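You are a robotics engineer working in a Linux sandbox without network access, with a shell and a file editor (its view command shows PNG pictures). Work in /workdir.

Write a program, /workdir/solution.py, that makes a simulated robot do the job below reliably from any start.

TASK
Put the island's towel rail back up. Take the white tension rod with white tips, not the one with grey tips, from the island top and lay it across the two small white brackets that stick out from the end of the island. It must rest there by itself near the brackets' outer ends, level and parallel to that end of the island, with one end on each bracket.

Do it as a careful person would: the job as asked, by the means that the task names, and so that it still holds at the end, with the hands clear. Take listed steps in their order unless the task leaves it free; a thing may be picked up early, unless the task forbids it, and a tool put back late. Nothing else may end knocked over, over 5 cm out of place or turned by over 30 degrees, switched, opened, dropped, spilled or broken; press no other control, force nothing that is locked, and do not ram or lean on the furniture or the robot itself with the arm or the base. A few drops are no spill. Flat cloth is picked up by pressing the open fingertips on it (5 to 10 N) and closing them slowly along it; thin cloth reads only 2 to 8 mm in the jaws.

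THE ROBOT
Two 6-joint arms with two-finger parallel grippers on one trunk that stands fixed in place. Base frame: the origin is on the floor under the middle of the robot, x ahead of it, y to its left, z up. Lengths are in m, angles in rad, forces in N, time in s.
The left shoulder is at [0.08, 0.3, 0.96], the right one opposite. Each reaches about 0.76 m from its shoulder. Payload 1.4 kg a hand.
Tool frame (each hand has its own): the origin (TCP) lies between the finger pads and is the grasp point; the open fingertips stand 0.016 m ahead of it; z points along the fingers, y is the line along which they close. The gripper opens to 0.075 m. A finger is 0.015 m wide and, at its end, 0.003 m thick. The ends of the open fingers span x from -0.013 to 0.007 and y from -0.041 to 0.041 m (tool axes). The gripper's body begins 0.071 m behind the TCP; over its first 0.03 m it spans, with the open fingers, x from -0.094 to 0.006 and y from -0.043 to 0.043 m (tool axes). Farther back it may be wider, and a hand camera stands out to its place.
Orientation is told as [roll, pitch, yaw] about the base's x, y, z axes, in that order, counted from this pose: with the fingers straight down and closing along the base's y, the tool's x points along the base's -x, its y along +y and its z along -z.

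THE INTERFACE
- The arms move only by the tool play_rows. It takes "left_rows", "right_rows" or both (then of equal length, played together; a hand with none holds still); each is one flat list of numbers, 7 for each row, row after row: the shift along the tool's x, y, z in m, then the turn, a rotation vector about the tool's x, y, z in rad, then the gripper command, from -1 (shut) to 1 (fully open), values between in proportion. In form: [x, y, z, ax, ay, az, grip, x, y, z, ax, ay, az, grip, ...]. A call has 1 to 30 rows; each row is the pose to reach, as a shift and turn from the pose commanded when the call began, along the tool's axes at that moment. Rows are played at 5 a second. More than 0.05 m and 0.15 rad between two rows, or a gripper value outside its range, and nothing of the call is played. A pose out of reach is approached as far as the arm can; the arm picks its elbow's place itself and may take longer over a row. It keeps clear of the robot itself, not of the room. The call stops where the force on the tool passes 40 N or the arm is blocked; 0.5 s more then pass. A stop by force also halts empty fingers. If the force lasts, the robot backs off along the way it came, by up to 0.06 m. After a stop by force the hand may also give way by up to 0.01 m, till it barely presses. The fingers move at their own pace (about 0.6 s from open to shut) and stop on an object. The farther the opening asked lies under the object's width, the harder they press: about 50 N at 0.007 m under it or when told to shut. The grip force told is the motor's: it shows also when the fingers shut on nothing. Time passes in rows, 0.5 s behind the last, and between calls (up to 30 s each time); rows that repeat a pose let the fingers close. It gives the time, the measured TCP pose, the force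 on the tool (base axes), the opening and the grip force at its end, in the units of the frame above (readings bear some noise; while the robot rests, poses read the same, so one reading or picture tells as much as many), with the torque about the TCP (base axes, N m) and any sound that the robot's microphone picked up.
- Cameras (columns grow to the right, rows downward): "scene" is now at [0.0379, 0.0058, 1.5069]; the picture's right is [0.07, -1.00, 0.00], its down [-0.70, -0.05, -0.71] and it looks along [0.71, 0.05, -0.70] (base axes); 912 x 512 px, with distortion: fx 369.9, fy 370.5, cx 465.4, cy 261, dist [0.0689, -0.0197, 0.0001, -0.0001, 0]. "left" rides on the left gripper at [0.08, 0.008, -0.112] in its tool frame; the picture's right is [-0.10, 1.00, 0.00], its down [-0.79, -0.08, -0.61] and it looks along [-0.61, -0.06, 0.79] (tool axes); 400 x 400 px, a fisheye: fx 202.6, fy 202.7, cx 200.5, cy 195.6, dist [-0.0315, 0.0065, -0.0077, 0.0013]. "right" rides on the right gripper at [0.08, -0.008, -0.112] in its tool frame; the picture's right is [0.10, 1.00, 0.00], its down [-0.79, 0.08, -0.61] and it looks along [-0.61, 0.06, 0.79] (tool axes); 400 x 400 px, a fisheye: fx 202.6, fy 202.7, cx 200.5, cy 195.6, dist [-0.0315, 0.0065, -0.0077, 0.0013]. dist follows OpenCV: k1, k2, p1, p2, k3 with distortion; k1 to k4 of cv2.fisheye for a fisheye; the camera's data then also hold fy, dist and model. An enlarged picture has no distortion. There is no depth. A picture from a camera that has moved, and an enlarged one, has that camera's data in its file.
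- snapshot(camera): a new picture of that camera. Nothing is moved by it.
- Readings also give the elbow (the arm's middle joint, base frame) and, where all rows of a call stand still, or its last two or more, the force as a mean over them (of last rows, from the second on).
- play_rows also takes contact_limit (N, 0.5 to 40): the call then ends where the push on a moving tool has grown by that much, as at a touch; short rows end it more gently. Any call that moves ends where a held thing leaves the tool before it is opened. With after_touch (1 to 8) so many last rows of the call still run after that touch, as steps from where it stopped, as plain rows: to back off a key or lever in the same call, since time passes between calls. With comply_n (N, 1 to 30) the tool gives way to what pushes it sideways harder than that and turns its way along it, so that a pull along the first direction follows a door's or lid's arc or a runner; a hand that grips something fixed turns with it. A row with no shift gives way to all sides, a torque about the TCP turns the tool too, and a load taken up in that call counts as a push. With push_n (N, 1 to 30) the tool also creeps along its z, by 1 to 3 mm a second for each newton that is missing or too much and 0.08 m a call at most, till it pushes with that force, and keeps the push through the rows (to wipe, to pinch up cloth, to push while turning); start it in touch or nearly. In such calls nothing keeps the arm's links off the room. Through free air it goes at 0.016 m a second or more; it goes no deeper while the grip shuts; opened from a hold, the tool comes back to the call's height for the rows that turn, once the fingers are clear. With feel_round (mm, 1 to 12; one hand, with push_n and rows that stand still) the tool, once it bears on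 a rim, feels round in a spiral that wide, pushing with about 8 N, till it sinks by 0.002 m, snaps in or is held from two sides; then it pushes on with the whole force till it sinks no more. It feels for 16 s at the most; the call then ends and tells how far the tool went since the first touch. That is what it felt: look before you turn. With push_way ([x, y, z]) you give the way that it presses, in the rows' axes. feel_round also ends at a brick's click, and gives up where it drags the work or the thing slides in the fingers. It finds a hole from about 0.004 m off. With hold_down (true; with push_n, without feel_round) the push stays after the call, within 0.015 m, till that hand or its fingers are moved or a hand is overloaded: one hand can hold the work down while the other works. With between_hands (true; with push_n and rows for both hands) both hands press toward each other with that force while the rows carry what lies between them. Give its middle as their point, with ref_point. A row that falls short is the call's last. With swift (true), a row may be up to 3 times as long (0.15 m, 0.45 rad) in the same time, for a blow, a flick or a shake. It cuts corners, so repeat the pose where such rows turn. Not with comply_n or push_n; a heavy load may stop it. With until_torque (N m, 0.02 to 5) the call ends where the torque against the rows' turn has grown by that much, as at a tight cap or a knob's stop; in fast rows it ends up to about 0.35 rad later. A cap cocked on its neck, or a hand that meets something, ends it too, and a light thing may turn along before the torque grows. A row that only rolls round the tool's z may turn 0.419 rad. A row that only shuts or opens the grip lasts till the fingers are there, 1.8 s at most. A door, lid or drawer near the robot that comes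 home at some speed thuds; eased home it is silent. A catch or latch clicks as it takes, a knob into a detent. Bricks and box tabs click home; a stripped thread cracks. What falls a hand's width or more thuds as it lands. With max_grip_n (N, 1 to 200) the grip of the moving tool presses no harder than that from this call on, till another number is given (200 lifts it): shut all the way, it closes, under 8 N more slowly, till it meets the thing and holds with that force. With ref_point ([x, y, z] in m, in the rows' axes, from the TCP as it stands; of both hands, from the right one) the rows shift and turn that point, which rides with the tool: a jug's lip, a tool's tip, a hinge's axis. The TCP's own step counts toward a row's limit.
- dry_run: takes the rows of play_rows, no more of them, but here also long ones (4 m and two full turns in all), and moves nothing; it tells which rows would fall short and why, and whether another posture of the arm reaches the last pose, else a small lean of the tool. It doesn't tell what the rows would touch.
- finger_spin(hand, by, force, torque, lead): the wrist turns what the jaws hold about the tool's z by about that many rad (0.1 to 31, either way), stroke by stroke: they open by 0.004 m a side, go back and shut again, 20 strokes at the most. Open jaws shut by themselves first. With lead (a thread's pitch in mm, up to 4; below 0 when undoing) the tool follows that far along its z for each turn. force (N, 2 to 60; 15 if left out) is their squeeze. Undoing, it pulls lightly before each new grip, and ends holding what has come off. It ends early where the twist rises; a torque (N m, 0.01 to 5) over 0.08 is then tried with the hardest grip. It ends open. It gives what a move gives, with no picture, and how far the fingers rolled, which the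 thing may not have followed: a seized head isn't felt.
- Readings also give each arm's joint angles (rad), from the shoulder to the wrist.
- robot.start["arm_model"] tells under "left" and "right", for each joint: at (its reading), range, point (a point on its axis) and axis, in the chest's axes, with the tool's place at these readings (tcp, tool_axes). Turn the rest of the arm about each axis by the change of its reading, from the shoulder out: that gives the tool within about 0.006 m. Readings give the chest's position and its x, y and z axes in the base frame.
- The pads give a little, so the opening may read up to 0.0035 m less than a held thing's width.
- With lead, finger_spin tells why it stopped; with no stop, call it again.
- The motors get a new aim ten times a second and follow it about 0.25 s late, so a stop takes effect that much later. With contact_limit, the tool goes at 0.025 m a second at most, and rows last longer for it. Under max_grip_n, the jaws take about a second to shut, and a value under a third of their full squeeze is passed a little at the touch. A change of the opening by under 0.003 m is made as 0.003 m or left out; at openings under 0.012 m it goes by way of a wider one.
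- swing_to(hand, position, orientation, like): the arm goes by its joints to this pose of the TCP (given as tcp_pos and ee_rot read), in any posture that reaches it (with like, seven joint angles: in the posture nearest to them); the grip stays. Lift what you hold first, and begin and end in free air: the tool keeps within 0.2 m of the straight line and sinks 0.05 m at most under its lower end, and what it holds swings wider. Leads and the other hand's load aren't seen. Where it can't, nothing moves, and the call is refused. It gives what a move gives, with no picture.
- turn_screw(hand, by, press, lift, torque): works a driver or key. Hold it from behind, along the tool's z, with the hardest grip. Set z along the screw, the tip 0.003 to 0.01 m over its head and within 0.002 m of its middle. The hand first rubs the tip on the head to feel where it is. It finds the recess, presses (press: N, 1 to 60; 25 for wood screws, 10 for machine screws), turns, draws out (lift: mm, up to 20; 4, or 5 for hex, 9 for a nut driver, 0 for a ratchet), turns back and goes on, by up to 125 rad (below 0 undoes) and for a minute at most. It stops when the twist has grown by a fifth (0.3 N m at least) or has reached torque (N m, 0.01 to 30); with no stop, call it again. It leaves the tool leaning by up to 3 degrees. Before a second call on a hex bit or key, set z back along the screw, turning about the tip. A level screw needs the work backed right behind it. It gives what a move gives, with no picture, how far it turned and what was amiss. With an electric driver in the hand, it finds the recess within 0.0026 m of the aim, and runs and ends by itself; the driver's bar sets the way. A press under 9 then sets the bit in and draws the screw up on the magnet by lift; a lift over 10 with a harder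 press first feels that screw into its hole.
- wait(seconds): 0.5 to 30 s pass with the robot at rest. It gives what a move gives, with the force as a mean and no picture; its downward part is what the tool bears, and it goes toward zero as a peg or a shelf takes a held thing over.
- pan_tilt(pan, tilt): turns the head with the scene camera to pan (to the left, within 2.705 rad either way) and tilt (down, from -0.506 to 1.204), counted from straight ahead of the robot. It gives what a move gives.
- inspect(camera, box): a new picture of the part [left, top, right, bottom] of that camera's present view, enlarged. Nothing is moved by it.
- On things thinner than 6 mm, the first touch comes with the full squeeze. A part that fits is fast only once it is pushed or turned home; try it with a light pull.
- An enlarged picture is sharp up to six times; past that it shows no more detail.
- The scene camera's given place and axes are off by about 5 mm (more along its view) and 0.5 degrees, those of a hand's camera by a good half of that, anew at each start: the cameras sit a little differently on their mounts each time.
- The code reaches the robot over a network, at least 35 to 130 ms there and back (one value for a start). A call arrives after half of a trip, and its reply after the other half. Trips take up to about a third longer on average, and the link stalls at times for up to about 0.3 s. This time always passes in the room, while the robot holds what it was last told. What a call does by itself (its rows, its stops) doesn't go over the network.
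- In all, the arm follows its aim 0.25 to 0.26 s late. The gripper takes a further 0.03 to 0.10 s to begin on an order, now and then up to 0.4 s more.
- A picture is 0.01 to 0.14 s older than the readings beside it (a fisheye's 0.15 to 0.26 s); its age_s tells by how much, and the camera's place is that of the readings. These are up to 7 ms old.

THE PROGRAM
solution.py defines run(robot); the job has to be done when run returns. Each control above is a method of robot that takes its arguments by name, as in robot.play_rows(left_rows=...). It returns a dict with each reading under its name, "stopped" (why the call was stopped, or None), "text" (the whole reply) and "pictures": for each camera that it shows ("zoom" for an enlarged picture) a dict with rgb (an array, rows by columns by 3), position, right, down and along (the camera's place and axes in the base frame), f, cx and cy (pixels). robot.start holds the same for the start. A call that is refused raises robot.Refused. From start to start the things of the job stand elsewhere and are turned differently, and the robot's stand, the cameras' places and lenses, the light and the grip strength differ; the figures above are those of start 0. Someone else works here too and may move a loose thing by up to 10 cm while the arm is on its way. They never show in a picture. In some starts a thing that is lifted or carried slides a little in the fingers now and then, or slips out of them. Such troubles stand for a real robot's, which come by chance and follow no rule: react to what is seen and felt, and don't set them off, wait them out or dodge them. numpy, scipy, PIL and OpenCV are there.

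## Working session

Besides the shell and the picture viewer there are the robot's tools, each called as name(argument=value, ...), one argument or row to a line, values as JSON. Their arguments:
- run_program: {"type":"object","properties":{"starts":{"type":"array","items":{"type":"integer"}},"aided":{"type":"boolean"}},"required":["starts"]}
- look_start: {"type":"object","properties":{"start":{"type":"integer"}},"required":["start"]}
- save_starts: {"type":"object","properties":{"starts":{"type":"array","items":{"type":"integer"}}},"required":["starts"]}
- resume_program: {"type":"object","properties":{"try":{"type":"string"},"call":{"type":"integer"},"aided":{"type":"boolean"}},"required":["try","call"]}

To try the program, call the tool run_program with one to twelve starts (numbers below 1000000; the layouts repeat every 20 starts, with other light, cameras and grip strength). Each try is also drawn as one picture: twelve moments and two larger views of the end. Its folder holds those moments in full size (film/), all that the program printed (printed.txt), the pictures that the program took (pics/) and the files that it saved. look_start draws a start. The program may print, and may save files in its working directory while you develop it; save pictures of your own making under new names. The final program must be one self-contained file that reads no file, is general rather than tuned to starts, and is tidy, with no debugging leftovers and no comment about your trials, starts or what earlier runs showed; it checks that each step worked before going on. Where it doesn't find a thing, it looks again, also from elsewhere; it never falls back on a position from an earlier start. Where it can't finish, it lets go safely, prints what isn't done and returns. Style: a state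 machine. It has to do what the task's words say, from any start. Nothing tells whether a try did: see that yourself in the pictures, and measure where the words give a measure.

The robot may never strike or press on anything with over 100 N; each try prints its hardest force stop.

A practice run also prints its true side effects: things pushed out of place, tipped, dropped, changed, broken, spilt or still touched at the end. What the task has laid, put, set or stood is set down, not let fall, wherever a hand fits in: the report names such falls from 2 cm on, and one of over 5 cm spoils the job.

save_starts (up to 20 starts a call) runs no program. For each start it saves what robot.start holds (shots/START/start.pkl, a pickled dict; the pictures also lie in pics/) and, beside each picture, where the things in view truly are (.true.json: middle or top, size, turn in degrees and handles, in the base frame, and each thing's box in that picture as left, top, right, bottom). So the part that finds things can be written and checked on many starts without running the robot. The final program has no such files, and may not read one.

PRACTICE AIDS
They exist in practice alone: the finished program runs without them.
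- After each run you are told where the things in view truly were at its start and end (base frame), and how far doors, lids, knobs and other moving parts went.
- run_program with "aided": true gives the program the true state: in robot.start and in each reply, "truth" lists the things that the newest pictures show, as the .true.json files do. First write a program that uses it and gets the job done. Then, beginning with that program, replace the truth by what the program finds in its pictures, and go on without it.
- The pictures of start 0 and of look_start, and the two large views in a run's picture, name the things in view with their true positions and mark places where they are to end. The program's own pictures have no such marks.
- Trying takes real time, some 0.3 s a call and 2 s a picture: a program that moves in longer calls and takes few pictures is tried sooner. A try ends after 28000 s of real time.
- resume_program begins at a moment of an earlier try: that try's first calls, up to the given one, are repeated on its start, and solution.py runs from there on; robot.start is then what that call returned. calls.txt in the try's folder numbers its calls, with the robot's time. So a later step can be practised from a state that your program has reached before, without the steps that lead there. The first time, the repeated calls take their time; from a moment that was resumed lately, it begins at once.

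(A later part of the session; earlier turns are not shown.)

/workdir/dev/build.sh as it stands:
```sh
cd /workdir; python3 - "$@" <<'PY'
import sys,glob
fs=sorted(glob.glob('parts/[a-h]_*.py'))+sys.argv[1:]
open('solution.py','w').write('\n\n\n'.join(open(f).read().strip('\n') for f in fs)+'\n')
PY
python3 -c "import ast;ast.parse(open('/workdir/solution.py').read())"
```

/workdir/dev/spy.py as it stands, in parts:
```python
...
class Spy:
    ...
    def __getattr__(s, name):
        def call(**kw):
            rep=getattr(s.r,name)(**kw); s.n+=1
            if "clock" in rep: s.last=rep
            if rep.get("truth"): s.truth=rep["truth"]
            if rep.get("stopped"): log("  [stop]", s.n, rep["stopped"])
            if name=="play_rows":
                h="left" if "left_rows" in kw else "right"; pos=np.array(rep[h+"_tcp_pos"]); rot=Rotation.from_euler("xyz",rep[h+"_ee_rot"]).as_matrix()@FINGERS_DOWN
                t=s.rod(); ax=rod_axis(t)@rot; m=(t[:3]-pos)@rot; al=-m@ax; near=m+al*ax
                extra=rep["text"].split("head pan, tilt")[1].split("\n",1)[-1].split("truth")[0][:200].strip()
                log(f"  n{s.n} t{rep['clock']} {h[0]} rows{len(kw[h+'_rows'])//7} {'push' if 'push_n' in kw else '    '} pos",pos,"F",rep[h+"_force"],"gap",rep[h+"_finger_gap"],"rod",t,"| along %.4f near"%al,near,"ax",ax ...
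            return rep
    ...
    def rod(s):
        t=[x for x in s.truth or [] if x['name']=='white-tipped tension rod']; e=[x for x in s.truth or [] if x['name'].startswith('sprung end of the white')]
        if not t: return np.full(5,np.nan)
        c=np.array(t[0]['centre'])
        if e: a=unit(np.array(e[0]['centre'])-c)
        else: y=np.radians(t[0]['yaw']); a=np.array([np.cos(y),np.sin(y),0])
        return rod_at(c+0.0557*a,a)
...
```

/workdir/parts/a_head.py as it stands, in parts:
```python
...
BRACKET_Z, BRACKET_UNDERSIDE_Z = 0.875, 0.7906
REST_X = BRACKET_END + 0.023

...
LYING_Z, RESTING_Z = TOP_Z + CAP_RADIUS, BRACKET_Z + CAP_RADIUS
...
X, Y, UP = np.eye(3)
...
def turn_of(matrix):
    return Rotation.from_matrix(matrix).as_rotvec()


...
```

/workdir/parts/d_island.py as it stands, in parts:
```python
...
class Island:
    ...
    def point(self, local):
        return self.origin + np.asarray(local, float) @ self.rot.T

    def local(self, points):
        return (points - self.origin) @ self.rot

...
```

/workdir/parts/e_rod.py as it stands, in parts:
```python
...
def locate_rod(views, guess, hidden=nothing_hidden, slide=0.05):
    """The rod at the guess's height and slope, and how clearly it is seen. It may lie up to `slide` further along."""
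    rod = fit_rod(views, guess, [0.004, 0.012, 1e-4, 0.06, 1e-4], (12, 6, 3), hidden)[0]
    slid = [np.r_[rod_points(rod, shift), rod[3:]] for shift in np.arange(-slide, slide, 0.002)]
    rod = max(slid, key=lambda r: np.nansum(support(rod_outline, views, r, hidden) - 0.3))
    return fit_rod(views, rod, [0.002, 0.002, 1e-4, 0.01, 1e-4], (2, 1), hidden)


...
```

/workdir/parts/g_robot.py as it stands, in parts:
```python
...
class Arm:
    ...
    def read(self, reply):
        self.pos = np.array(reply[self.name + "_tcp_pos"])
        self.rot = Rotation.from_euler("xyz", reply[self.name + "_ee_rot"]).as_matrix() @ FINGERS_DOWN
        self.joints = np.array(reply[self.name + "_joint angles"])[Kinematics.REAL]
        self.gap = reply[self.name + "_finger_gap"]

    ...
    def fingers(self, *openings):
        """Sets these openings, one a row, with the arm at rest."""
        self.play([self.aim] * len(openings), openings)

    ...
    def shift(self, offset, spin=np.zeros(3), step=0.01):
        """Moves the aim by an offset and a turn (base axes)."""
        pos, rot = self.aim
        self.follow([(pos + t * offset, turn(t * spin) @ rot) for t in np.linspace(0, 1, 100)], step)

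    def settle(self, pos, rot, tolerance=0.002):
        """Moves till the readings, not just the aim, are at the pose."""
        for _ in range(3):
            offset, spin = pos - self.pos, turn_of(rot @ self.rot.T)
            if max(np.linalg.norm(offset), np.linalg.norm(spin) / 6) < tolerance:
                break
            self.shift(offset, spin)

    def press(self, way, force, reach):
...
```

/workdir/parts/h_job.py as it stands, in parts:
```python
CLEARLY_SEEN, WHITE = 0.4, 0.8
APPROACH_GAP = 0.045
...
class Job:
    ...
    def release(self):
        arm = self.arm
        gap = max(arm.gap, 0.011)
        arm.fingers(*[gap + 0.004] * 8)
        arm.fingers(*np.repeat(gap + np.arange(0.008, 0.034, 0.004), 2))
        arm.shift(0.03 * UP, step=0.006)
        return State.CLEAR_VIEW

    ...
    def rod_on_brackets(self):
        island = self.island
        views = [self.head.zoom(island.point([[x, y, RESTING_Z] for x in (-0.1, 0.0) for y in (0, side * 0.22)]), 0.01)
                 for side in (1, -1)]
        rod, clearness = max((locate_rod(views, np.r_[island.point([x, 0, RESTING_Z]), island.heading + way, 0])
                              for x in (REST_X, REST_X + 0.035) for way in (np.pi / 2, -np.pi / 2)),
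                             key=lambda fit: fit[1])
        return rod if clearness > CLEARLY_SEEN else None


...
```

```bash
cd /workdir && cut -c1-250 runs/009_start1/trace.txt | sed 's/  */ /g'; head -16 runs/009_start3/trace.txt | cut -c1-250; ls runs/009_start3/pics | grep png | head -14
```

```text
CLEAR_VIEW after call 0
 n1 t2.0 l rows7 pos [0.3961 0.301 0.9834] F [0.6, 0.1, -1.5] gap 0.075 rod [0.5813 0.0542 0.93 2.1322 0. ] | along 0.3076 near [-0.0221 0.0138 0.0531] ax [0.534 0.8455 0.0022] : [0.26, 0.726]
 n2 t6.2 l rows18 pos [0.0531 0.5691 1.0704] F [0.4, -1.6, -1.8] gap 0.075 rod [0.5815 0.0542 0.93 2.1293 0. ] | along 0.7166 near [-0.0435 -0.1516 0.1598] ax [-0.8254 0.5044 0.2536] : [0.26, 0.726]
 n3 t8.2 r rows7 pos [ 0.3044 -0.303 0.9849] F [0.1, 0.2, -2.2] gap 0.075 rod [0.5815 0.0542 0.93 2.1293 0. ] | along -0.1561 near [-0.361 0.2245 0.0483] ax [0.5282 0.8491 0.0015] : [0.26, 0.726]
 n4 t12.2 r rows17 pos [ 0.0492 -0.5665 1.0693] F [0.7, 2.8, -1.3] gap 0.075 rod [0.5815 0.0542 0.93 2.1293 0. ] | along -0.2443 near [0.4569 0.6477 0.0086] ax [ 0.7951 -0.5578 -0.2381] : [0.26, 0.726]
FIND_ISLAND after call 4
 island [ 0.5126 -0.0618 0. ] -0.00548090123404488 [ 0.0045 -0.0015 0.0012 -0.0006 0.0005 0.0027]
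CHECK_BRACKETS after call 11
 locate_rod n14 q 0.33 fit-guess [0.1088 0.0182 0. 0.0037 0. ] fit-true [-0.0316 -0.0974 -0.0467 -0.5603 0. ] ends [ 0.0379 -0.1814 0.0364 0.219 ]
 locate_rod n14 q 0.33 fit-guess [ 0.1066 0.0074 0. 0.0026 -0. ] fit-true [-0.0337 -0.1082 -0.0467 2.5802 -0. ] ends [ 0.0345 0.2082 0.0356 -0.1922]
 locate_rod n14 q 0.05 fit-guess [-0.008 0.0046 -0. -0.003 -0. ] fit-true [-0.1133 -0.1112 -0.0467 -0.5669 -0. ] ends [-0.0451 -0.1956 -0.0439 0.2048]
 locate_rod n14 q 0.33 fit-guess [ 0.0716 0.0076 -0. 0.0026 0. ] fit-true [-0.0337 -0.1082 -0.0467 2.5802 0. ] ends [ 0.0346 0.2082 0.0356 -0.1922]
FIND_ROD after call 14
 rod_on_line n16 q 0.72 fit-guess [-0.0391 0.0521 -0.0004 -0.0017 0.0004] fit-true [ 0.0079 -0.0025 -0.0011 -0.0017 0.0004] ends [ 0.1828 -0.0555 -0.0306 0.2833]
 tips 1.0236111
APPROACH after call 16
 n17 t26.4 l rows28 pos [0.5688 0.0673 0.9929] F [-8.3, 3.4, -3.7] gap 0.0451 rod [0.5813 0.0542 0.93 2.1322 0. ] | along 0.0178 near [ 0.0356 -0.0076 0.0514] ax [ 0.8229 0.009 -0.5681] : [-0.094, 0.843]
 locate_rod n20 q 0.66 fit-guess [ 0.0002 -0.001 0. 0.0009 -0.0001] fit-true [ 0.0082 -0.0034 -0.001 -0.0037 0.0004] ends [ 0.1832 -0.0564 -0.0306 0.2822]
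 n21 t29.1 l rows5 pos [0.5775 0.0607 0.9654] F [1.2, -1.2, 1.8] gap 0.0451 rod [0.5813 0.0542 0.93 2.1322 0. ] | along 0.0076 near [ 0.0202 -0.0066 0.0283] ax [ 0.8082 -0.0425 -0.5874] : [-0.094, 0.843]
 n22 t30.1 l rows2 pos [0.5765 0.0649 0.9521] F [1.3, -0.5, 1.0] gap 0.0451 rod [0.5813 0.0542 0.93 2.1322 0. ] | along 0.0117 near [ 0.0122 -0.0053 0.0177] ax [ 0.818 -0.0406 -0.5738] : [-0.094, 0.843]
 n23 t31.0 l rows2 pos [0.5765 0.0648 0.9586] F [-5.5, 1.9, -2.4] gap 0.0451 rod [0.5813 0.0542 0.93 2.1322 0. ] | along 0.0116 near [ 0.0159 -0.0064 0.023 ] ax [ 0.8162 -0.0399 -0.5764] : [-0.094, 0.843]
 locate_rod n26 q 0.65 fit-guess [ 0.0001 -0.001 0.0001 0.0009 0. ] fit-true [ 0.0082 -0.0034 -0.001 -0.0037 0.0004] ends [ 0.1831 -0.0563 -0.0306 0.2822]
 n27 t33.0 l rows2 pos [0.5759 0.0647 0.9557] F [1.7, 1.2, -0.6] gap 0.0451 rod [0.5813 0.0542 0.93 2.1322 0. ] | along 0.0118 near [ 0.0143 -0.0054 0.0207] ax [ 0.8168 -0.0389 -0.5756] : [-0.094, 0.843]
 n28 t34.0 l rows2 pos [0.5764 0.0656 0.9632] F [-1.2, 0.4, -0.7] gap 0.0451 rod [0.5813 0.0542 0.93 2.1322 0. ] | along 0.0123 near [ 0.0185 -0.0076 0.0266] ax [ 0.815 -0.0377 -0.5783] : [-0.094, 0.843]
 plan left brackets=True along 0.02 lean 35 rolls 10 0 blind 0.08
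GRASP after call 28
 n29 t35.3 l rows4 push pos [0.5763 0.0663 0.952 ] F [6.1, -2.6, 1.0] gap 0.0451 rod [0.5813 0.0542 0.93 2.1322 0. ] | along 0.0130 near [ 0.0121 -0.0059 0.0176] ax [ 0.8172 -0.0371 -0.5752] : [-0.094, 0.843]
 n30 t36.7 l rows4 push pos [0.5781 0.066 0.9432] F [4.8, -3.2, 2.4] gap 0.0451 rod [0.5813 0.0542 0.93 2.1322 0. ] | along 0.0118 near [ 0.007 -0.0058 0.0102] ax [ 0.8166 -0.0358 -0.5761] : [-0.094, 0.843]
 n31 t38.1 l rows4 push pos [0.5786 0.0665 0.9429] F [5.6, -3.1, 4.5] gap 0.0451 rod [0.5813 0.0542 0.93 2.1322 0. ] | along 0.0119 near [ 0.0068 -0.0064 0.0098] ax [ 0.8095 -0.035 -0.5861] : [-0.094, 0.843]
 n32 t39.7 l rows4 pos [0.5799 0.0669 0.9413] F [4.7, -2.7, 4.7] gap 0.0191 rod [0.5873 0.0582 0.93 2.1322 0. ] | along 0.0114 near [ 0.0067 -0.0004 0.0092] ax [ 0.8075 -0.0341 -0.5888] : [-0.094, 0.843]
 n33 t41.1 l rows4 push pos [0.5799 0.0669 0.9411] F [6.0, -2.6, 5.4] gap 0.0191 rod [0.5873 0.0582 0.93 2.1322 0. ] | along 0.0114 near [ 0.0066 -0.0003 0.009 ] ax [ 0.8057 -0.0328 -0.5914] : [-0.094, 0.843]
 n34 t42.5 l rows4 push pos [0.5798 0.0668 0.941 ] F [0.2, 0.2, 2.1] gap 0.0191 rod [0.5873 0.0582 0.93 2.1322 0. ] | along 0.0113 near [ 0.0066 -0.0002 0.009 ] ax [ 0.8056 -0.0326 -0.5916] : [-0.094, 0.843]
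 n35 t44.3 l rows5 pos [0.5798 0.0666 0.941 ] F [-0.4, 0.6, 1.2] gap 0.011 rod [0.5858 0.0568 0.93 2.1441 0. ] | along 0.0115 near [ 0.0063 -0.0022 0.0087] ax [ 0.8037 -0.0462 -0.5933] : [-0.094, 0.843]
 locate_rod n37 q 0.65 fit-guess [ 0.0037 0.0012 0.0001 0.0127 -0. ] fit-true [ 0.0072 -0.0039 -0.001 -0.0038 0.0004] ends [ 0.1886 -0.0529 -0.0291 0.2831]
CARRY after call 37
 n38 t46.7 l rows5 pos [0.5779 0.0685 0.9702] F [-13.2, 4.9, -4.5] gap 0.011 rod [0.5828 0.0578 0.9593 2.1441 0.0053] | along 0.0117 near [ 0.006 -0.0035 0.0085] ax [ 0.8067 -0.0464 -0.5891] : [-0.094, 0.843]
 n39 t49.3 l rows10 pos [ 0.5364 -0.0358 0.9675] F [-1.8, 1.2, -1.1] gap 0.011 rod [ 0.5375 -0.0454 0.9549 1.6345 0.0159] | along 0.0099 near [ 0.0069 -0.0038 0.0097] ax [ 0.8021 -0.0485 -0.5952] : [-0.094, 0.843]
 n40 t51.2 l rows7 pos [ 0.4447 -0.0372 0.9614] F [6.6, -2.7, 1.3] gap 0.011 rod [ 0.4423 -0.0474 0.9487 1.6186 0.0478] | along 0.0107 near [ 0.0072 -0.0028 0.0099] ax [ 0.8008 -0.0478 -0.5971] : [-0.094, 0.843]
ALIGN after call 40
 n41 t52.8 l rows5 pos [ 0.4379 -0.0427 0.9231] F [4.8, -4.5, 0.0] gap 0.011 rod [ 0.4337 -0.0533 0.9116 1.5761 0.0106] | along 0.0107 near [ 0.0067 -0.0041 0.0093] ax [ 0.8024 -0.049 -0.5948] : [-0.094, 0.843]
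 n42 t53.8 l rows2 pos [ 0.4385 -0.043 0.923 ] F [6.3, -4.2, 1.2] gap 0.011 rod [ 0.4343 -0.0543 0.9117 1.5655 -0.0053] | along 0.0113 near [ 0.0066 -0.0041 0.0093] ax [ 0.8044 -0.0471 -0.5922] : [-0.094, 0.843]
 locate_rod n44 q 0.58 fit-guess [-0.0003 0.0053 0.0001 -0.0027 -0. ] fit-true [ 0.0052 -0.0021 -0.001 -0.0074 0.001 ] ends [-0.0746 -0.1952 -0.0717 0.2052]
 n45 t55.6 l rows2 pos [ 0.4397 -0.046 0.9274] F [-2.8, 1.6, -1.5] gap 0.011 rod [ 0.437 -0.0563 0.9164 1.5708 -0.0106] | along 0.0102 near [ 0.0065 -0.0028 0.009 ] ax [ 0.8036 -0.0518 -0.593 ] : [-0.094, 0.843]
 n46 t56.5 l rows2 pos [ 0.4404 -0.0491 0.9308] F [-3.4, 3.7, -0.7] gap 0.011 rod [ 0.4377 -0.0593 0.9201 1.5761 -0.016 ] | along 0.0100 near [ 0.0063 -0.0028 0.0088] ax [ 0.8061 -0.051 -0.5896] : [-0.094, 0.843]
 n47 t57.5 l rows2 pos [ 0.44 -0.049 0.9249] F [-4.8, 3.0, -1.3] gap 0.011 rod [ 0.437 -0.0593 0.9137 1.5708 -0.0053] | along 0.0102 near [ 0.0066 -0.003 0.0091] ax [ 0.8038 -0.0464 -0.593 ] : [-0.094, 0.843]
 locate_rod n49 q 0.57 fit-guess [ 0.0017 -0.0002 0. 0.0038 -0. ] fit-true [ 0.0058 -0.0034 -0.0011 -0.003 0. ] ends [-0.0693 -0.2015 -0.0703 0.1989]
SET_DOWN after call 49
 n50 t59.7 l rows4 push pos [ 0.4406 -0.0496 0.9152] F [-0.8, 0.9, 1.1] gap 0.011 rod [ 0.438 -0.0593 0.9047 1.5708 -0.0053] | along 0.0096 near [ 0.0062 -0.0026 0.0086] ax [ 0.8039 -0.0444 -0.5931] : [-0.094, 0.843]
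 n51 t61.1 l rows4 push pos [ 0.4409 -0.0496 0.905 ] F [0.6, 0.2, 1.3] gap 0.011 rod [ 0.438 -0.0603 0.8937 1.5708 -0.0053] | along 0.0106 near [ 0.0066 -0.0029 0.0092] ax [ 0.8038 -0.0464 -0.593 ] : [-0.094, 0.843]
 n52 t62.5 l rows4 push pos [ 0.4407 -0.05 0.8964] F [2.3, -1.2, 3.5] gap 0.011 rod [ 0.438 -0.0603 0.885 1.5708 0. ] | along 0.0103 near [ 0.0067 -0.0027 0.0092] ax [ 0.8001 -0.044 -0.5983] : [-0.094, 0.843]
 n53 t63.8 l rows4 push pos [ 0.4409 -0.0499 0.8963] F [3.6, -1.6, 4.6] gap 0.011 rod [ 0.438 -0.0603 0.885 1.5708 0. ] | along 0.0104 near [ 0.0067 -0.0029 0.0091] ax [ 0.8001 -0.044 -0.5983] : [-0.094, 0.843]
 locate_rod n55 q 0.63 fit-guess [ 0.0002 0.0001 0. -0.0048 -0. ] fit-true [ 0.006 -0.0032 -0.0017 -0.0054 -0. ] ends [-0.0686 -0.2023 -0.0686 0.1981]
RELEASE after call 55
 n56 t67.0 l rows8 pos [ 0.4409 -0.0498 0.8942] F [0.1, 0.4, 2.2] gap 0.015 rod [ 0.4397 -0.0603 0.885 1.5761 0. ] | along 0.0105 near [ 0.0055 -0.0012 0.0074] ax [ 0.8006 -0.0509 -0.5971] : [-0.094, 0.843]
 n57 t70.4 l rows14 pos [ 0.442 -0.05 0.8865] F [0.0, 0.6, -0.4] gap 0.0429 rod [ 0.441 -0.0603 0.885 1.5708 0. ] | along 0.0103 near [ 0.0009 -0.001 0.0012] ax [ 0.8001 -0.0446 -0.5982] : [-0.094, 0.843]
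 n58 t72.4 l rows7 pos [ 0.4396 -0.0481 0.9062] F [0.4, 0.2, -1.7] gap 0.0429 rod [ 0.441 -0.0603 0.885 1.5708 0. ] | along 0.0122 near [0.0125 0.0018 0.0171] ax [ 0.8076 -0.0436 -0.5881] : [-0.094, 0.843]
CLEAR_VIEW after call 58
 n59 t74.2 l rows6 pos [ 0.4395 -0.0485 1.0024] F [-5.1, 4.2, -2.3] gap 0.0429 rod [ 0.441 -0.0603 0.885 1.5708 0. ] | along 0.0118 near [0.0707 0.0007 0.0937] ax [ 0.7975 -0.0448 -0.6017] : [-0.094, 0.843]
 n60 t80.6 l rows29 pos [0.0518 0.5673 1.0596] F [0.0, -2.8, -2.0] gap 0.0429 rod [ 0.441 -0.0603 0.885 1.5708 0. ] | along 0.6276 near [ 0.0593 -0.3896 0.1633] ax [-0.9574 -0.0251 0.2877] : [-0.094, 0.843]
CHECK_BRACKETS after call 60
 locate_rod n63 q 0.69 fit-guess [ 0.0061 -0.0019 0. 0.0019 -0. ] fit-true [ 0.0062 -0.003 -0.0017 -0.0036 -0. ] ends [-0.065 -0.202 -0.0658 0.1984]
 locate_rod n63 q 0.46 fit-guess [ 0.0063 -0.0017 0. -0.0036 0. ] fit-true [ 0.0064 -0.0028 -0.0017 3.1325 0. ] ends [-0.0645 0.1986 -0.0659 -0.2018]
 locate_rod n63 q 0.69 fit-guess [-0.0289 -0.0017 0. 0.0018 0. ] fit-true [ 0.0062 -0.003 -0.0017 -0.0036 0. ] ends [-0.0651 -0.202 -0.0658 0.1984]
 locate_rod n63 q 0.46 fit-guess [-0.0287 -0.0015 0. -0.0036 0. ] fit-true [ 0.0064 -0.0028 -0.0017 3.1325 0. ] ends [-0.0644 0.1986 -0.0659 -0.2018]
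 locate_rod n66 q 0.69 fit-guess [ 0.0061 -0.0019 0. 0.002 -0. ] fit-true [ 0.0062 -0.003 -0.0017 -0.0035 -0. ] ends [-0.065 -0.2021 -0.0658 0.1983]
 locate_rod n66 q 0.46 fit-guess [ 0.0063 -0.0017 0. -0.0038 0. ] fit-true [ 0.0065 -0.0028 -0.0017 3.1323 0. ] ends [-0.0644 0.1985 -0.0659 -0.2019]
 locate_rod n66 q 0.69 fit-guess [-0.0289 -0.0017 0. 0.002 -0. ] fit-true [ 0.0062 -0.003 -0.0017 -0.0035 -0. ] ends [-0.065 -0.2021 -0.0658 0.1983]
 locate_rod n66 q 0.46 fit-guess [-0.0287 -0.0015 0. -0.0038 0. ] fit-true [ 0.0065 -0.0028 -0.0017 3.1323 0. ] ends [-0.0644 0.1985 -0.0659 -0.2019]
CLEAR_VIEW after call 0
  n1 t2.0 l rows7      pos [0.1877 0.6209 0.9853] F [0.7, -0.9, -1.1] gap 0.0749 rod [ 0.4553  0.4369  0.93   -1.1191  0.    ] | along -0.2824 near [-0.1448  0.0693  0.0549] ax [-0.4338 -0.901  -0.0067] : [1.044, 0.778]
  n2 t5.7 l rows15      pos [0.0531 0.5725 1.0707] F [0.5, 4.2, 4.6] gap 0.0749 rod [ 0.4554  0.4369  0.93   -1.117   0.    ] | along -0.2982 near [-0.0805 -0.2742  0.1715] ax [ 0.8705 -0.4179 -0.2599] : [1.044, 0.778]
  n3 t7.7 r rows7      pos [ 0.3976 -0.3003  0.9871] F [-1.5, 0.7, -2.5] gap 0.0749 rod [ 0.4554  0.4369  0.93   -1.117   0.    ] | along 0.6373 near [-0.3388  0.1618  0.0553] ax [-0.4303 -0.9027  0.0055] : [1.044, 0.778]
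  n4 t11.9 r rows18      pos [ 0.0525 -0.5715  1.0695] F [-0.6, -2.9, 2.1] gap 0.0749 rod [ 0.4554  0.4369  0.93   -1.117   0.    ] | along 0.7298 near [0.3958 0.7135 0.0227] ax [-0.8492  0.463   0.2539] : [1.044, 0.778]
FIND_ISLAND after call 4
  island [0.3977 0.3202 0.    ] 0.7913187496045234 [ 0.0041  0.0008  0.0002 -0.0012 -0.      0.0061]
CHECK_BRACKETS after call 11
  locate_rod n14 q 0.06 fit-guess [-0.0114 -0.0148  0.      0.0054 -0.    ] fit-true [-0.1194 -0.1824 -0.0467 -2.7986 -0.    ] ends [-0.089  -0.2024 -0.0911  0.1979]
  locate_rod n14 q 0.08 fit-guess [ 0.0104  0.0141 -0.      0.1976  0.    ] fit-true [-0.0976 -0.1534 -0.0467  0.5351  0.    ] ends [-0.0934  0.1988 -0.0148 -0.1938]
  locate_rod n14 q 0.08 fit-guess [-0.0136 -0.0103 -0.      0.1963  0.    ] fit-true [-0.097  -0.153  -0.0467 -2.6077  0.    ] ends [-0.0144 -0.1939 -0.0925  0.1988]
  locate_rod n14 q 0.48 fit-guess [ 0.0802  0.0229  0.     -0.0042  0.    ] fit-true [-0.0032 -0.1197 -0.0467  0.3333  0.    ] ends [ 0.0371  0.1593  0.0354 -0.2411]
  locate_rod n17 q 0.08 fit-guess [ 0.0105  0.0143 -0.      0.2005  0.    ] fit-true [-0.0975 -0.1533 -0.0467 -2.6036  0.    ] ends [-0.0141 -0.1937 -0.0938  0.1987]
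  locate_rod n17 q 0.07 fit-guess [0.011  0.0145 0.     0.2014 0.    ] fit-true [-0.097  -0.1531 -0.0467  0.5389  0.    ] ends [-0.0934  0.1985 -0.0134 -0.1938]
  locate_rod n17 q 0.08 fit-guess [-0.014  -0.0106 -0.      0.2002 -0.    ] fit-true [-0.0974 -0.1533 -0.0467 -2.6039 -0.    ] ends [-0.0141 -0.1937 -0.0937  0.1987]
  locate_rod n17 q 0.49 fit-guess [ 0.0799  0.0233  0.     -0.0041  0.    ] fit-true [-0.0035 -0.1193 -0.0467  0.3334  0.    ] ends [ 0.0371  0.1598  0.0354 -0.2406]
000_left.png
000_right.png
000_scene.png
008_scene.png
010_scene.png
011_zoom.png
012_zoom.png
013_zoom.png
014_scene.png
015_zoom.png
016_zoom.png
018_zoom.png
019_zoom.png
022_zoom.png
```

```bash
cd /workdir && ls runs/009_start1 runs/009_start1/film | head -40; grep -rl goal runs/009_start1 start0 shots/1 pics 2>/dev/null | head
```

```text
runs/009_start1:
calls.txt
film
film.png
pics
printed.txt
rec.pkl
solution.py
trace.txt

runs/009_start1/film:
00_0s.png
01_12s.png
02_13s.png
03_17s.png
04_18s.png
05_33s.png
06_38s.png
07_51s.png
08_57s.png
09_70s.png
10_81s.png
11_85s.png
runs/009_start1/solution.py
```

View /workdir/runs/009_start1/film.png

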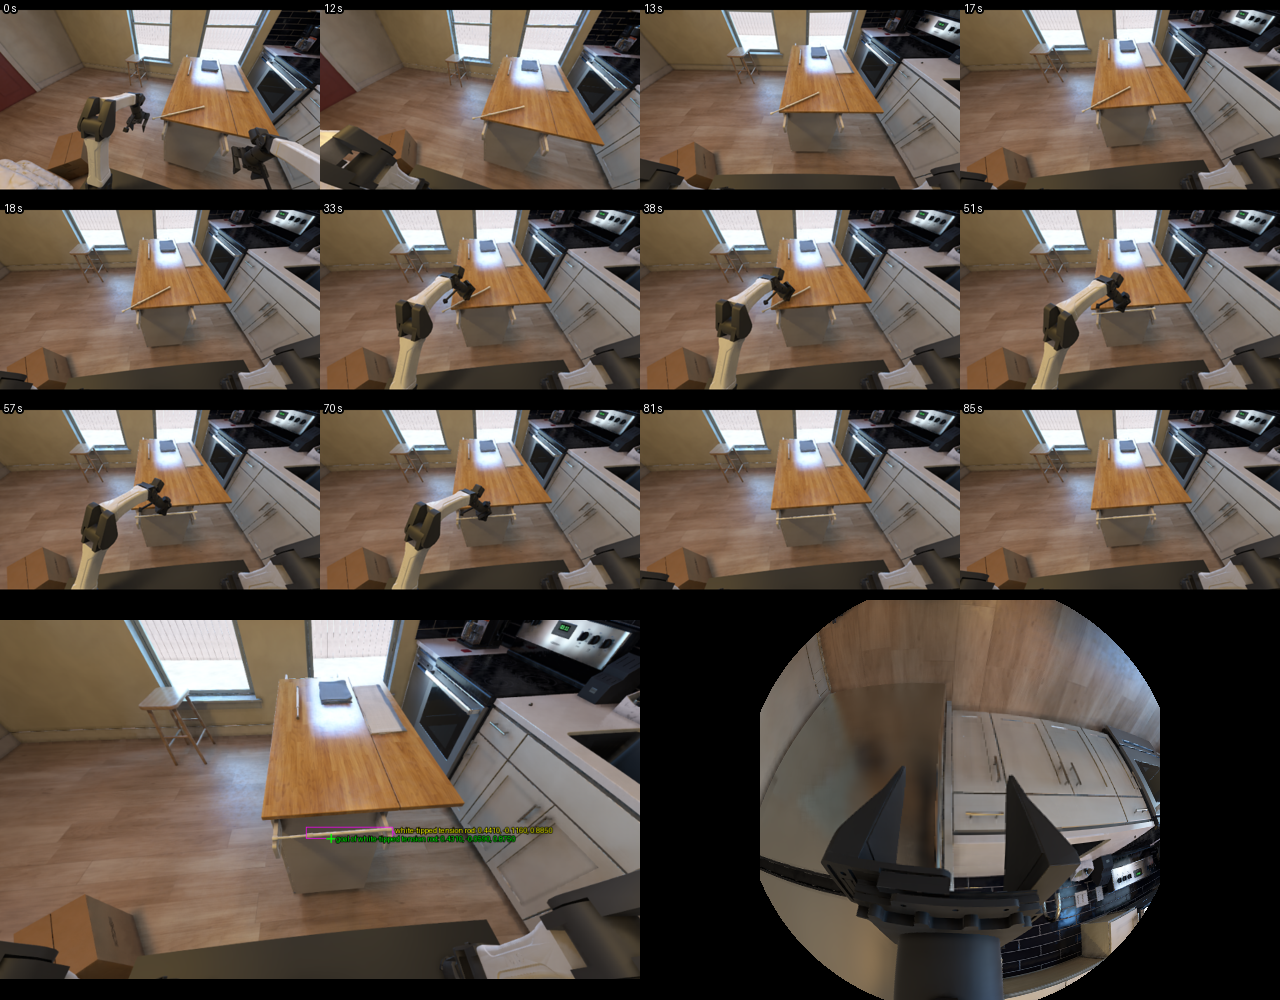

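```bash
cd /workdir && python3 - <<'EOF'
def sub(f,a,b):
    s=open(f).read(); assert a in s,(f,a); open(f,'w').write(s.replace(a,b))
sub('parts/h_job.py','''        rod, clearness = max((locate_rod(views, np.r_[island.point([x, 0, RESTING_Z]), island.heading + way, 0])
                              for x in (REST_X, REST_X + 0.035) for way in (np.pi / 2, -np.pi / 2)),
                             key=lambda fit: fit[1])
        return rod if clearness > CLEARLY_SEEN else None
''','''        fits = [locate_rod(views, np.r_[island.point([x, 0, RESTING_Z]), island.heading + way, 0])
                for x in (REST_X, REST_X + 0.035) for way in (np.pi / 2, -np.pi / 2)]
        return next((rod for rod, clearness in sorted(fits, key=lambda fit: -fit[1])
                     if clearness > CLEARLY_SEEN and island.local(rod[:3])[0] < 0), None)
''')
sub('parts/a_head.py','BRACKET_END + 0.023','BRACKET_END + 0.02')
sub('parts/h_job.py','''        gap = max(arm.gap, 0.011)
        arm.fingers(*[gap + 0.004] * 8)
        arm.fingers(*np.repeat(gap + np.arange(0.008, 0.034, 0.004), 2))
''','''        arm.shift(0.004 * UP)
        arm.fingers(0.018, 0.026, 0.034, APPROACH_GAP, APPROACH_GAP)
''')
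sub('parts/g_robot.py','''        for _ in range(3):
            offset, spin = pos - self.pos, turn_of(rot @ self.rot.T)
            if max(np.linalg.norm(offset), np.linalg.norm(spin) / 6) < tolerance:
                break
            self.shift(offset, spin)
''','''        for gain in (1, 0.7, 0.7):
            offset, spin = pos - self.pos, turn_of(rot @ self.rot.T)
            if max(np.linalg.norm(offset * [1, 1, 0.5]), np.linalg.norm(spin) / 6) < tolerance:
                break
            self.shift(gain * offset, gain * spin)
''')
sub('dev/spy.py','''extra=rep["text"].split("head pan, tilt")[1].split("\\n",1)[-1].split("truth")[0][:200].strip()''','''extra=" ".join(rep["text"].split("head pan, tilt")[1].split("\\n")[1:]).split("truth")[0][:200].strip()''')
EOF
bash dev/build.sh dev/spy.py
cat > dev/summ.py <<'EOF'
import sys,glob,re
for d in sorted(glob.glob(f'/workdir/runs/{sys.argv[1]}_start*'),key=lambda d:int(d.split('start')[1])):
    L=open(d+'/trace.txt').read().split('\n')
    st=' '.join(l.split()[0][:2]+l.split()[0].split('_')[-1][:1].lower() for l in L if re.match(r'[A-Z_]+ after',l))
    qs=[float(l.split()[3]) for l in L if 'locate_rod' in l]
    last=[l for l in L if 'locate_rod' in l][-4:]
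    last=max(last,key=lambda l:float(l.split()[3]))
    print(d.split('/')[-1],st,'| final q',last.split()[3],last[last.index('ends'):])
EOF
```

```text
(no output)
```

run_program(
  starts=[0,2,3,4,5,6,7,8,9,10],
  aided=true,
)

```text
start 0: the program ran to its end; ended at 151 s after 116 calls; force stops 1, the hardest at 40 N; side effects: none; picture: runs/010_start0/film.png
truly, at the start (base frame, m): white-tipped tension rod middle [0.588, -0.046, 0.93], turned 81.0 degrees; sprung end of the white-tipped tension rod middle [0.618, 0.14, 0.93], slid to -0.0 (shut 0.0, open 0.05)
truly, at the end (base frame, m): white-tipped tension rod middle [0.485, -0.165, 0.885], turned 90.0 degrees
truly, parts that move: sprung end of the white-tipped tension rod slides from 0 (shut) to 50 (open) mm: -0 at the start, -0 to -0 on the way, -0 at the end; right island drawer slides from 0 (shut) to 300 (open) mm: 0 at the start, 0 to 0 on the way, 0 at the end
  plan right brackets=True along -0.10 lean -25 rolls 10 0 blind 0.38
a move was cut short (stopped in row 7 (right hand): the force on the tool passed its limit at 40 N (the readings are from after the stop); the commanded pose is now the measured one); next: RECOVER
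  plan right brackets=True along -0.06 lean 35 rolls -18 0 blind 0.08
the rod isn't in its place yet; next: ALIGN
The rod rests on both brackets, near their outer ends.

start 2: the program ran to its end; ended at 78 s after 62 calls; force stops 0; side effects: none; picture: runs/010_start2/film.png
truly, at the start (base frame, m): white-tipped tension rod middle [0.645, 0.088, 0.93], turned 128.0 degrees; sprung end of the white-tipped tension rod middle [0.529, 0.237, 0.93], slid to -0.0 (shut 0.0, open 0.05)
truly, at the end (base frame, m): white-tipped tension rod middle [0.384, -0.064, 0.885], turned 90.0 degrees
truly, parts that move: sprung end of the white-tipped tension rod slides from 0 (shut) to 50 (open) mm: -0 at the start, -0 to -0 on the way, -0 at the end; right island drawer slides from 0 (shut) to 300 (open) mm: 0 at the start, 0 to 0 on the way, 0 at the end
  plan left brackets=True along 0.02 lean 35 rolls 7 0 blind 0.08
The rod rests on both brackets, near their outer ends.

start 3: the program ran to its end; ended at 94 s after 73 calls; force stops 0; side effects: none; picture: runs/010_start3/film.png
truly, at the start (base frame, m): white-tipped tension rod middle [0.431, 0.487, 0.93], turned -64.0 degrees; right island drawer middle [0.573, 0.6, 0.784], slid to 0.0 (shut 0.0, open 0.3); sprung end of the white-tipped tension rod middle [0.513, 0.318, 0.93], slid to -0.0 (shut 0.0, open 0.05)
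truly, at the end (base frame, m): white-tipped tension rod middle [0.31, 0.302, 0.885], turned -45.0 degrees
truly, parts that move: right island drawer slides from 0 (shut) to 300 (open) mm: 0 at the start, 0 to 0 on the way, 0 at the end; sprung end of the white-tipped tension rod slides from 0 (shut) to 50 (open) mm: -0 at the start, -0 to -0 on the way, -0 at the end
  plan left brackets=True along -0.02 lean 5 rolls 2 0 blind 0.00
the rod isn't in its place yet; next: ALIGN
The rod rests on both brackets, near their outer ends.

start 4: the program ran to its end; ended at 82 s after 70 calls; force stops 0; side effects: none; picture: runs/010_start4/film.png
truly, at the start (base frame, m): white-tipped tension rod middle [0.507, 0.53, 0.93], turned -56.0 degrees; sprung end of the white-tipped tension rod middle [0.613, 0.375, 0.93], slid to -0.0 (shut 0.0, open 0.05)
truly, at the end (base frame, m): white-tipped tension rod middle [0.31, 0.303, 0.885], turned -45.0 degrees
truly, parts that move: sprung end of the white-tipped tension rod slides from 0 (shut) to 50 (open) mm: -0 at the start, -0 to -0 on the way, -0 at the end; right island drawer slides from 0 (shut) to 300 (open) mm: 0 at the start, 0 to 0 on the way, 0 at the end
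  plan left brackets=True along -0.04 lean 15 rolls 12 0 blind 0.00
The rod rests on both brackets, near their outer ends.

start 5: the program ran to its end; ended at 428 s after 321 calls; force stops 0; side effects: none; picture: runs/010_start5/film.png
truly, at the start (base frame, m): white-tipped tension rod middle [0.466, 0.008, 0.93], turned -1.0 degrees; sprung end of the white-tipped tension rod middle [0.655, 0.005, 0.93], slid to -0.0 (shut 0.0, open 0.05)
truly, at the end (base frame, m): white-tipped tension rod middle [0.488, -0.004, 0.93], turned -14.0 degrees; sprung end of the white-tipped tension rod middle [0.671, -0.05, 0.93], slid to -0.0 (shut 0.0, open 0.05)
truly, parts that move: sprung end of the white-tipped tension rod slides from 0 (shut) to 50 (open) mm: -0 at the start, -0 to -0 on the way, -0 at the end
  plan left brackets=True along -0.06 lean 20 rolls -5 0 blind 0.54
the held rod isn't seen; next: LAY_ON_TOP
  plan left brackets=True along -0.06 lean 25 rolls 0 0 blind 0.54
the held rod isn't seen; next: LAY_ON_TOP
  plan left brackets=True along -0.06 lean 25 rolls -5 0 blind 0.54
the held rod isn't seen; next: LAY_ON_TOP
  plan left brackets=True along -0.06 lean 25 rolls -5 0 blind 0.54
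the rod isn't seen in the fingers; next: RELEASE
  plan left brackets=True along -0.06 lean 25 rolls -5 0 blind 0.54
the rod isn't seen in the fingers; next: RELEASE
  plan left brackets=True along -0.06 lean 25 rolls -5 0 blind 0.54
the rod isn't seen in the fingers; next: RELEASE
the rod is no longer where it was; next: CLEAR_VIEW
  plan left brackets=True along -0.06 lean 25 rolls -5 0 blind 0.54
the rod is no longer where it was; next: CLEAR_VIEW
  plan left brackets=True along -0.06 lean 25 rolls -5 0 blind 0.54
the rod is no longer where it was; next: CLEAR_VIEW
  plan left brackets=True along -0.06 lean 25 rolls -5 0 blind 0.54
  plan left brackets=True along -0.06 lean 25 rolls -5 0 blind 0.54
the rod isn't seen in the fingers; next: RELEASE
the rod is no longer where it was; next: CLEAR_VIEW
  plan left brackets=True along -0.06 lean 25 rolls -5 0 blind 0.54
the rod is no longer where it was; next: CLEAR_VIEW
  plan left brackets=True along -0.06 lean 25 rolls -5 0 blind 0.54
Not done: the rod is no longer where it was.

start 6: the program ran to its end; ended at 83 s after 68 calls; force stops 0; side effects: none; picture: runs/010_start6/film.png
truly, at the start (base frame, m): white-tipped tension rod middle [0.522, 0.11, 0.93], turned 9.0 degrees; right island drawer middle [0.644, 0.176, 0.784], slid to 0.0 (shut 0.0, open 0.3); sprung end of the white-tipped tension rod middle [0.708, 0.14, 0.93], slid to -0.0 (shut 0.0, open 0.05)
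truly, at the end (base frame, m): white-tipped tension rod middle [0.38, -0.124, 0.885], turned -45.0 degrees
truly, parts that move: right island drawer slides from 0 (shut) to 300 (open) mm: 0 at the start, 0 to 0 on the way, 0 at the end; sprung end of the white-tipped tension rod slides from 0 (shut) to 50 (open) mm: -0 at the start, -0 to -0 on the way, -0 at the end
  plan left brackets=True along -0.04 lean 30 rolls 0 0 blind 0.08
The rod rests on both brackets, near their outer ends.

start 7: the program ran to its end; ended at 429 s after 342 calls; force stops 5, the hardest at 46 N; side effects: none; picture: runs/010_start7/film.png
truly, at the start (base frame, m): white-tipped tension rod middle [0.544, -0.055, 0.93], turned 94.0 degrees; sprung end of the white-tipped tension rod middle [0.531, 0.132, 0.93], slid to -0.0 (shut 0.0, open 0.05)
truly, at the end (base frame, m): white-tipped tension rod middle [0.385, -0.113, 0.885], turned 90.0 degrees
truly, parts that move: sprung end of the white-tipped tension rod slides from 0 (shut) to 50 (open) mm: -0 at the start, -0 to -0 on the way, -0 at the end; right island drawer slides from 0 (shut) to 300 (open) mm: 0 at the start, 0 to 0 on the way, 0 at the end
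a move was cut short (stopped in row 4 (right hand): the force on the tool passed its limit at 46 N (the readings are from after the stop); the commanded pose is now the measured one); next: RECOVER
  plan right brackets=True along -0.02 lean -25 rolls 12 0 blind 0.08
a move was cut short (stopped in row 1 (right hand): the force on the tool passed its limit at 40 N (the readings are from after the stop); the commanded pose is now the measured one); next: RECOVER
  plan right brackets=True along -0.04 lean -25 rolls 22 0 blind 0.15
a move was cut short (stopped in row 2 (right hand): the force on the tool passed its limit at 40 N (the readings are from after the stop); the commanded pose is now the measured one); next: RECOVER
  plan right brackets=True along -0.04 lean -25 rolls 22 0 blind 0.15
the brackets don't bear the rod; next: ALIGN
a move was cut short (stopped in row 2 (right hand): the force on the tool passed its limit at 46 N (the readings are from after the stop); the commanded pose is now the measured one); next: RECOVER
  plan right brackets=True along -0.02 lean -25 rolls 22 0 blind 0.08
a move was cut short (stopped in row 2 (right hand): the force on the tool passed its limit at 40 N (the readings are from after the stop); the commanded pose is now the measured one); next: RECOVER
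  plan left brackets=False along 0.13 lean -25 rolls -25 0 blind 0.38
  plan right brackets=True along -0.02 lean -25 rolls 18 0 blind 0.08
the rod isn't in its place yet; next: ALIGN
the rod isn't in its place yet; next: ALIGN
the rod isn't in its place yet; next: ALIGN
the rod isn't in its place yet; next: ALIGN
The rod rests on both brackets, near their outer ends.

start 8: the program ran to its end; ended at 72 s after 59 calls; force stops 0; side effects: none; picture: runs/010_start8/film.png
truly, at the start (base frame, m): white-tipped tension rod middle [0.428, 0.506, 0.929], turned -45.0 degrees; right island drawer middle [0.573, 0.6, 0.784], slid to 0.0 (shut 0.0, open 0.3)
truly, at the end (base frame, m): white-tipped tension rod middle [0.312, 0.305, 0.885], turned -46.0 degrees
truly, parts that move: right island drawer slides from 0 (shut) to 300 (open) mm: 0 at the start, 0 to 0 on the way, 0 at the end; sprung end of the white-tipped tension rod slides from 0 (shut) to 50 (open) mm: -0 at the start, -0 to -0 on the way, -0 at the end
  plan left brackets=True along -0.02 lean 5 rolls 2 0 blind 0.00
The rod rests on both brackets, near their outer ends.

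start 9: the program ran to its end; ended at 101 s after 78 calls; force stops 0; side effects: none; picture: runs/010_start9/film.png
truly, at the start (base frame, m): white-tipped tension rod middle [0.64, -0.161, 0.93], turned 158.0 degrees; sprung end of the white-tipped tension rod middle [0.466, -0.089, 0.93], slid to -0.0 (shut 0.0, open 0.05)
truly, at the end (base frame, m): white-tipped tension rod middle [0.385, 0.048, 0.885], turned -90.0 degrees
truly, parts that move: sprung end of the white-tipped tension rod slides from 0 (shut) to 50 (open) mm: -0 at the start, -0 to -0 on the way, -0 at the end; right island drawer slides from 0 (shut) to 300 (open) mm: 0 at the start, 0 to 0 on the way, 0 at the end
  plan right brackets=True along 0.00 lean 30 rolls 10 0 blind 0.00
the rod isn't in its place yet; next: ALIGN
The rod rests on both brackets, near their outer ends.

start 10: the program ran to its end; ended at 82 s after 61 calls; force stops 0; side effects: none; picture: runs/010_start10/film.png
truly, at the start (base frame, m): white-tipped tension rod middle [0.654, -0.094, 0.93], turned -134.0 degrees; sprung end of the white-tipped tension rod middle [0.522, -0.229, 0.93], slid to -0.0 (shut 0.0, open 0.05)
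truly, at the end (base frame, m): white-tipped tension rod middle [0.488, -0.056, 0.885], turned -90.0 degrees
truly, parts that move: sprung end of the white-tipped tension rod slides from 0 (shut) to 50 (open) mm: -0 at the start, -0 to -0 on the way, -0 at the end; right island drawer slides from 0 (shut) to 300 (open) mm: 0 at the start, 0 to 0 on the way, 0 at the end
  plan right brackets=True along 0.02 lean 35 rolls -7 0 blind 0.15
The rod rests on both brackets, near their outer ends.
```

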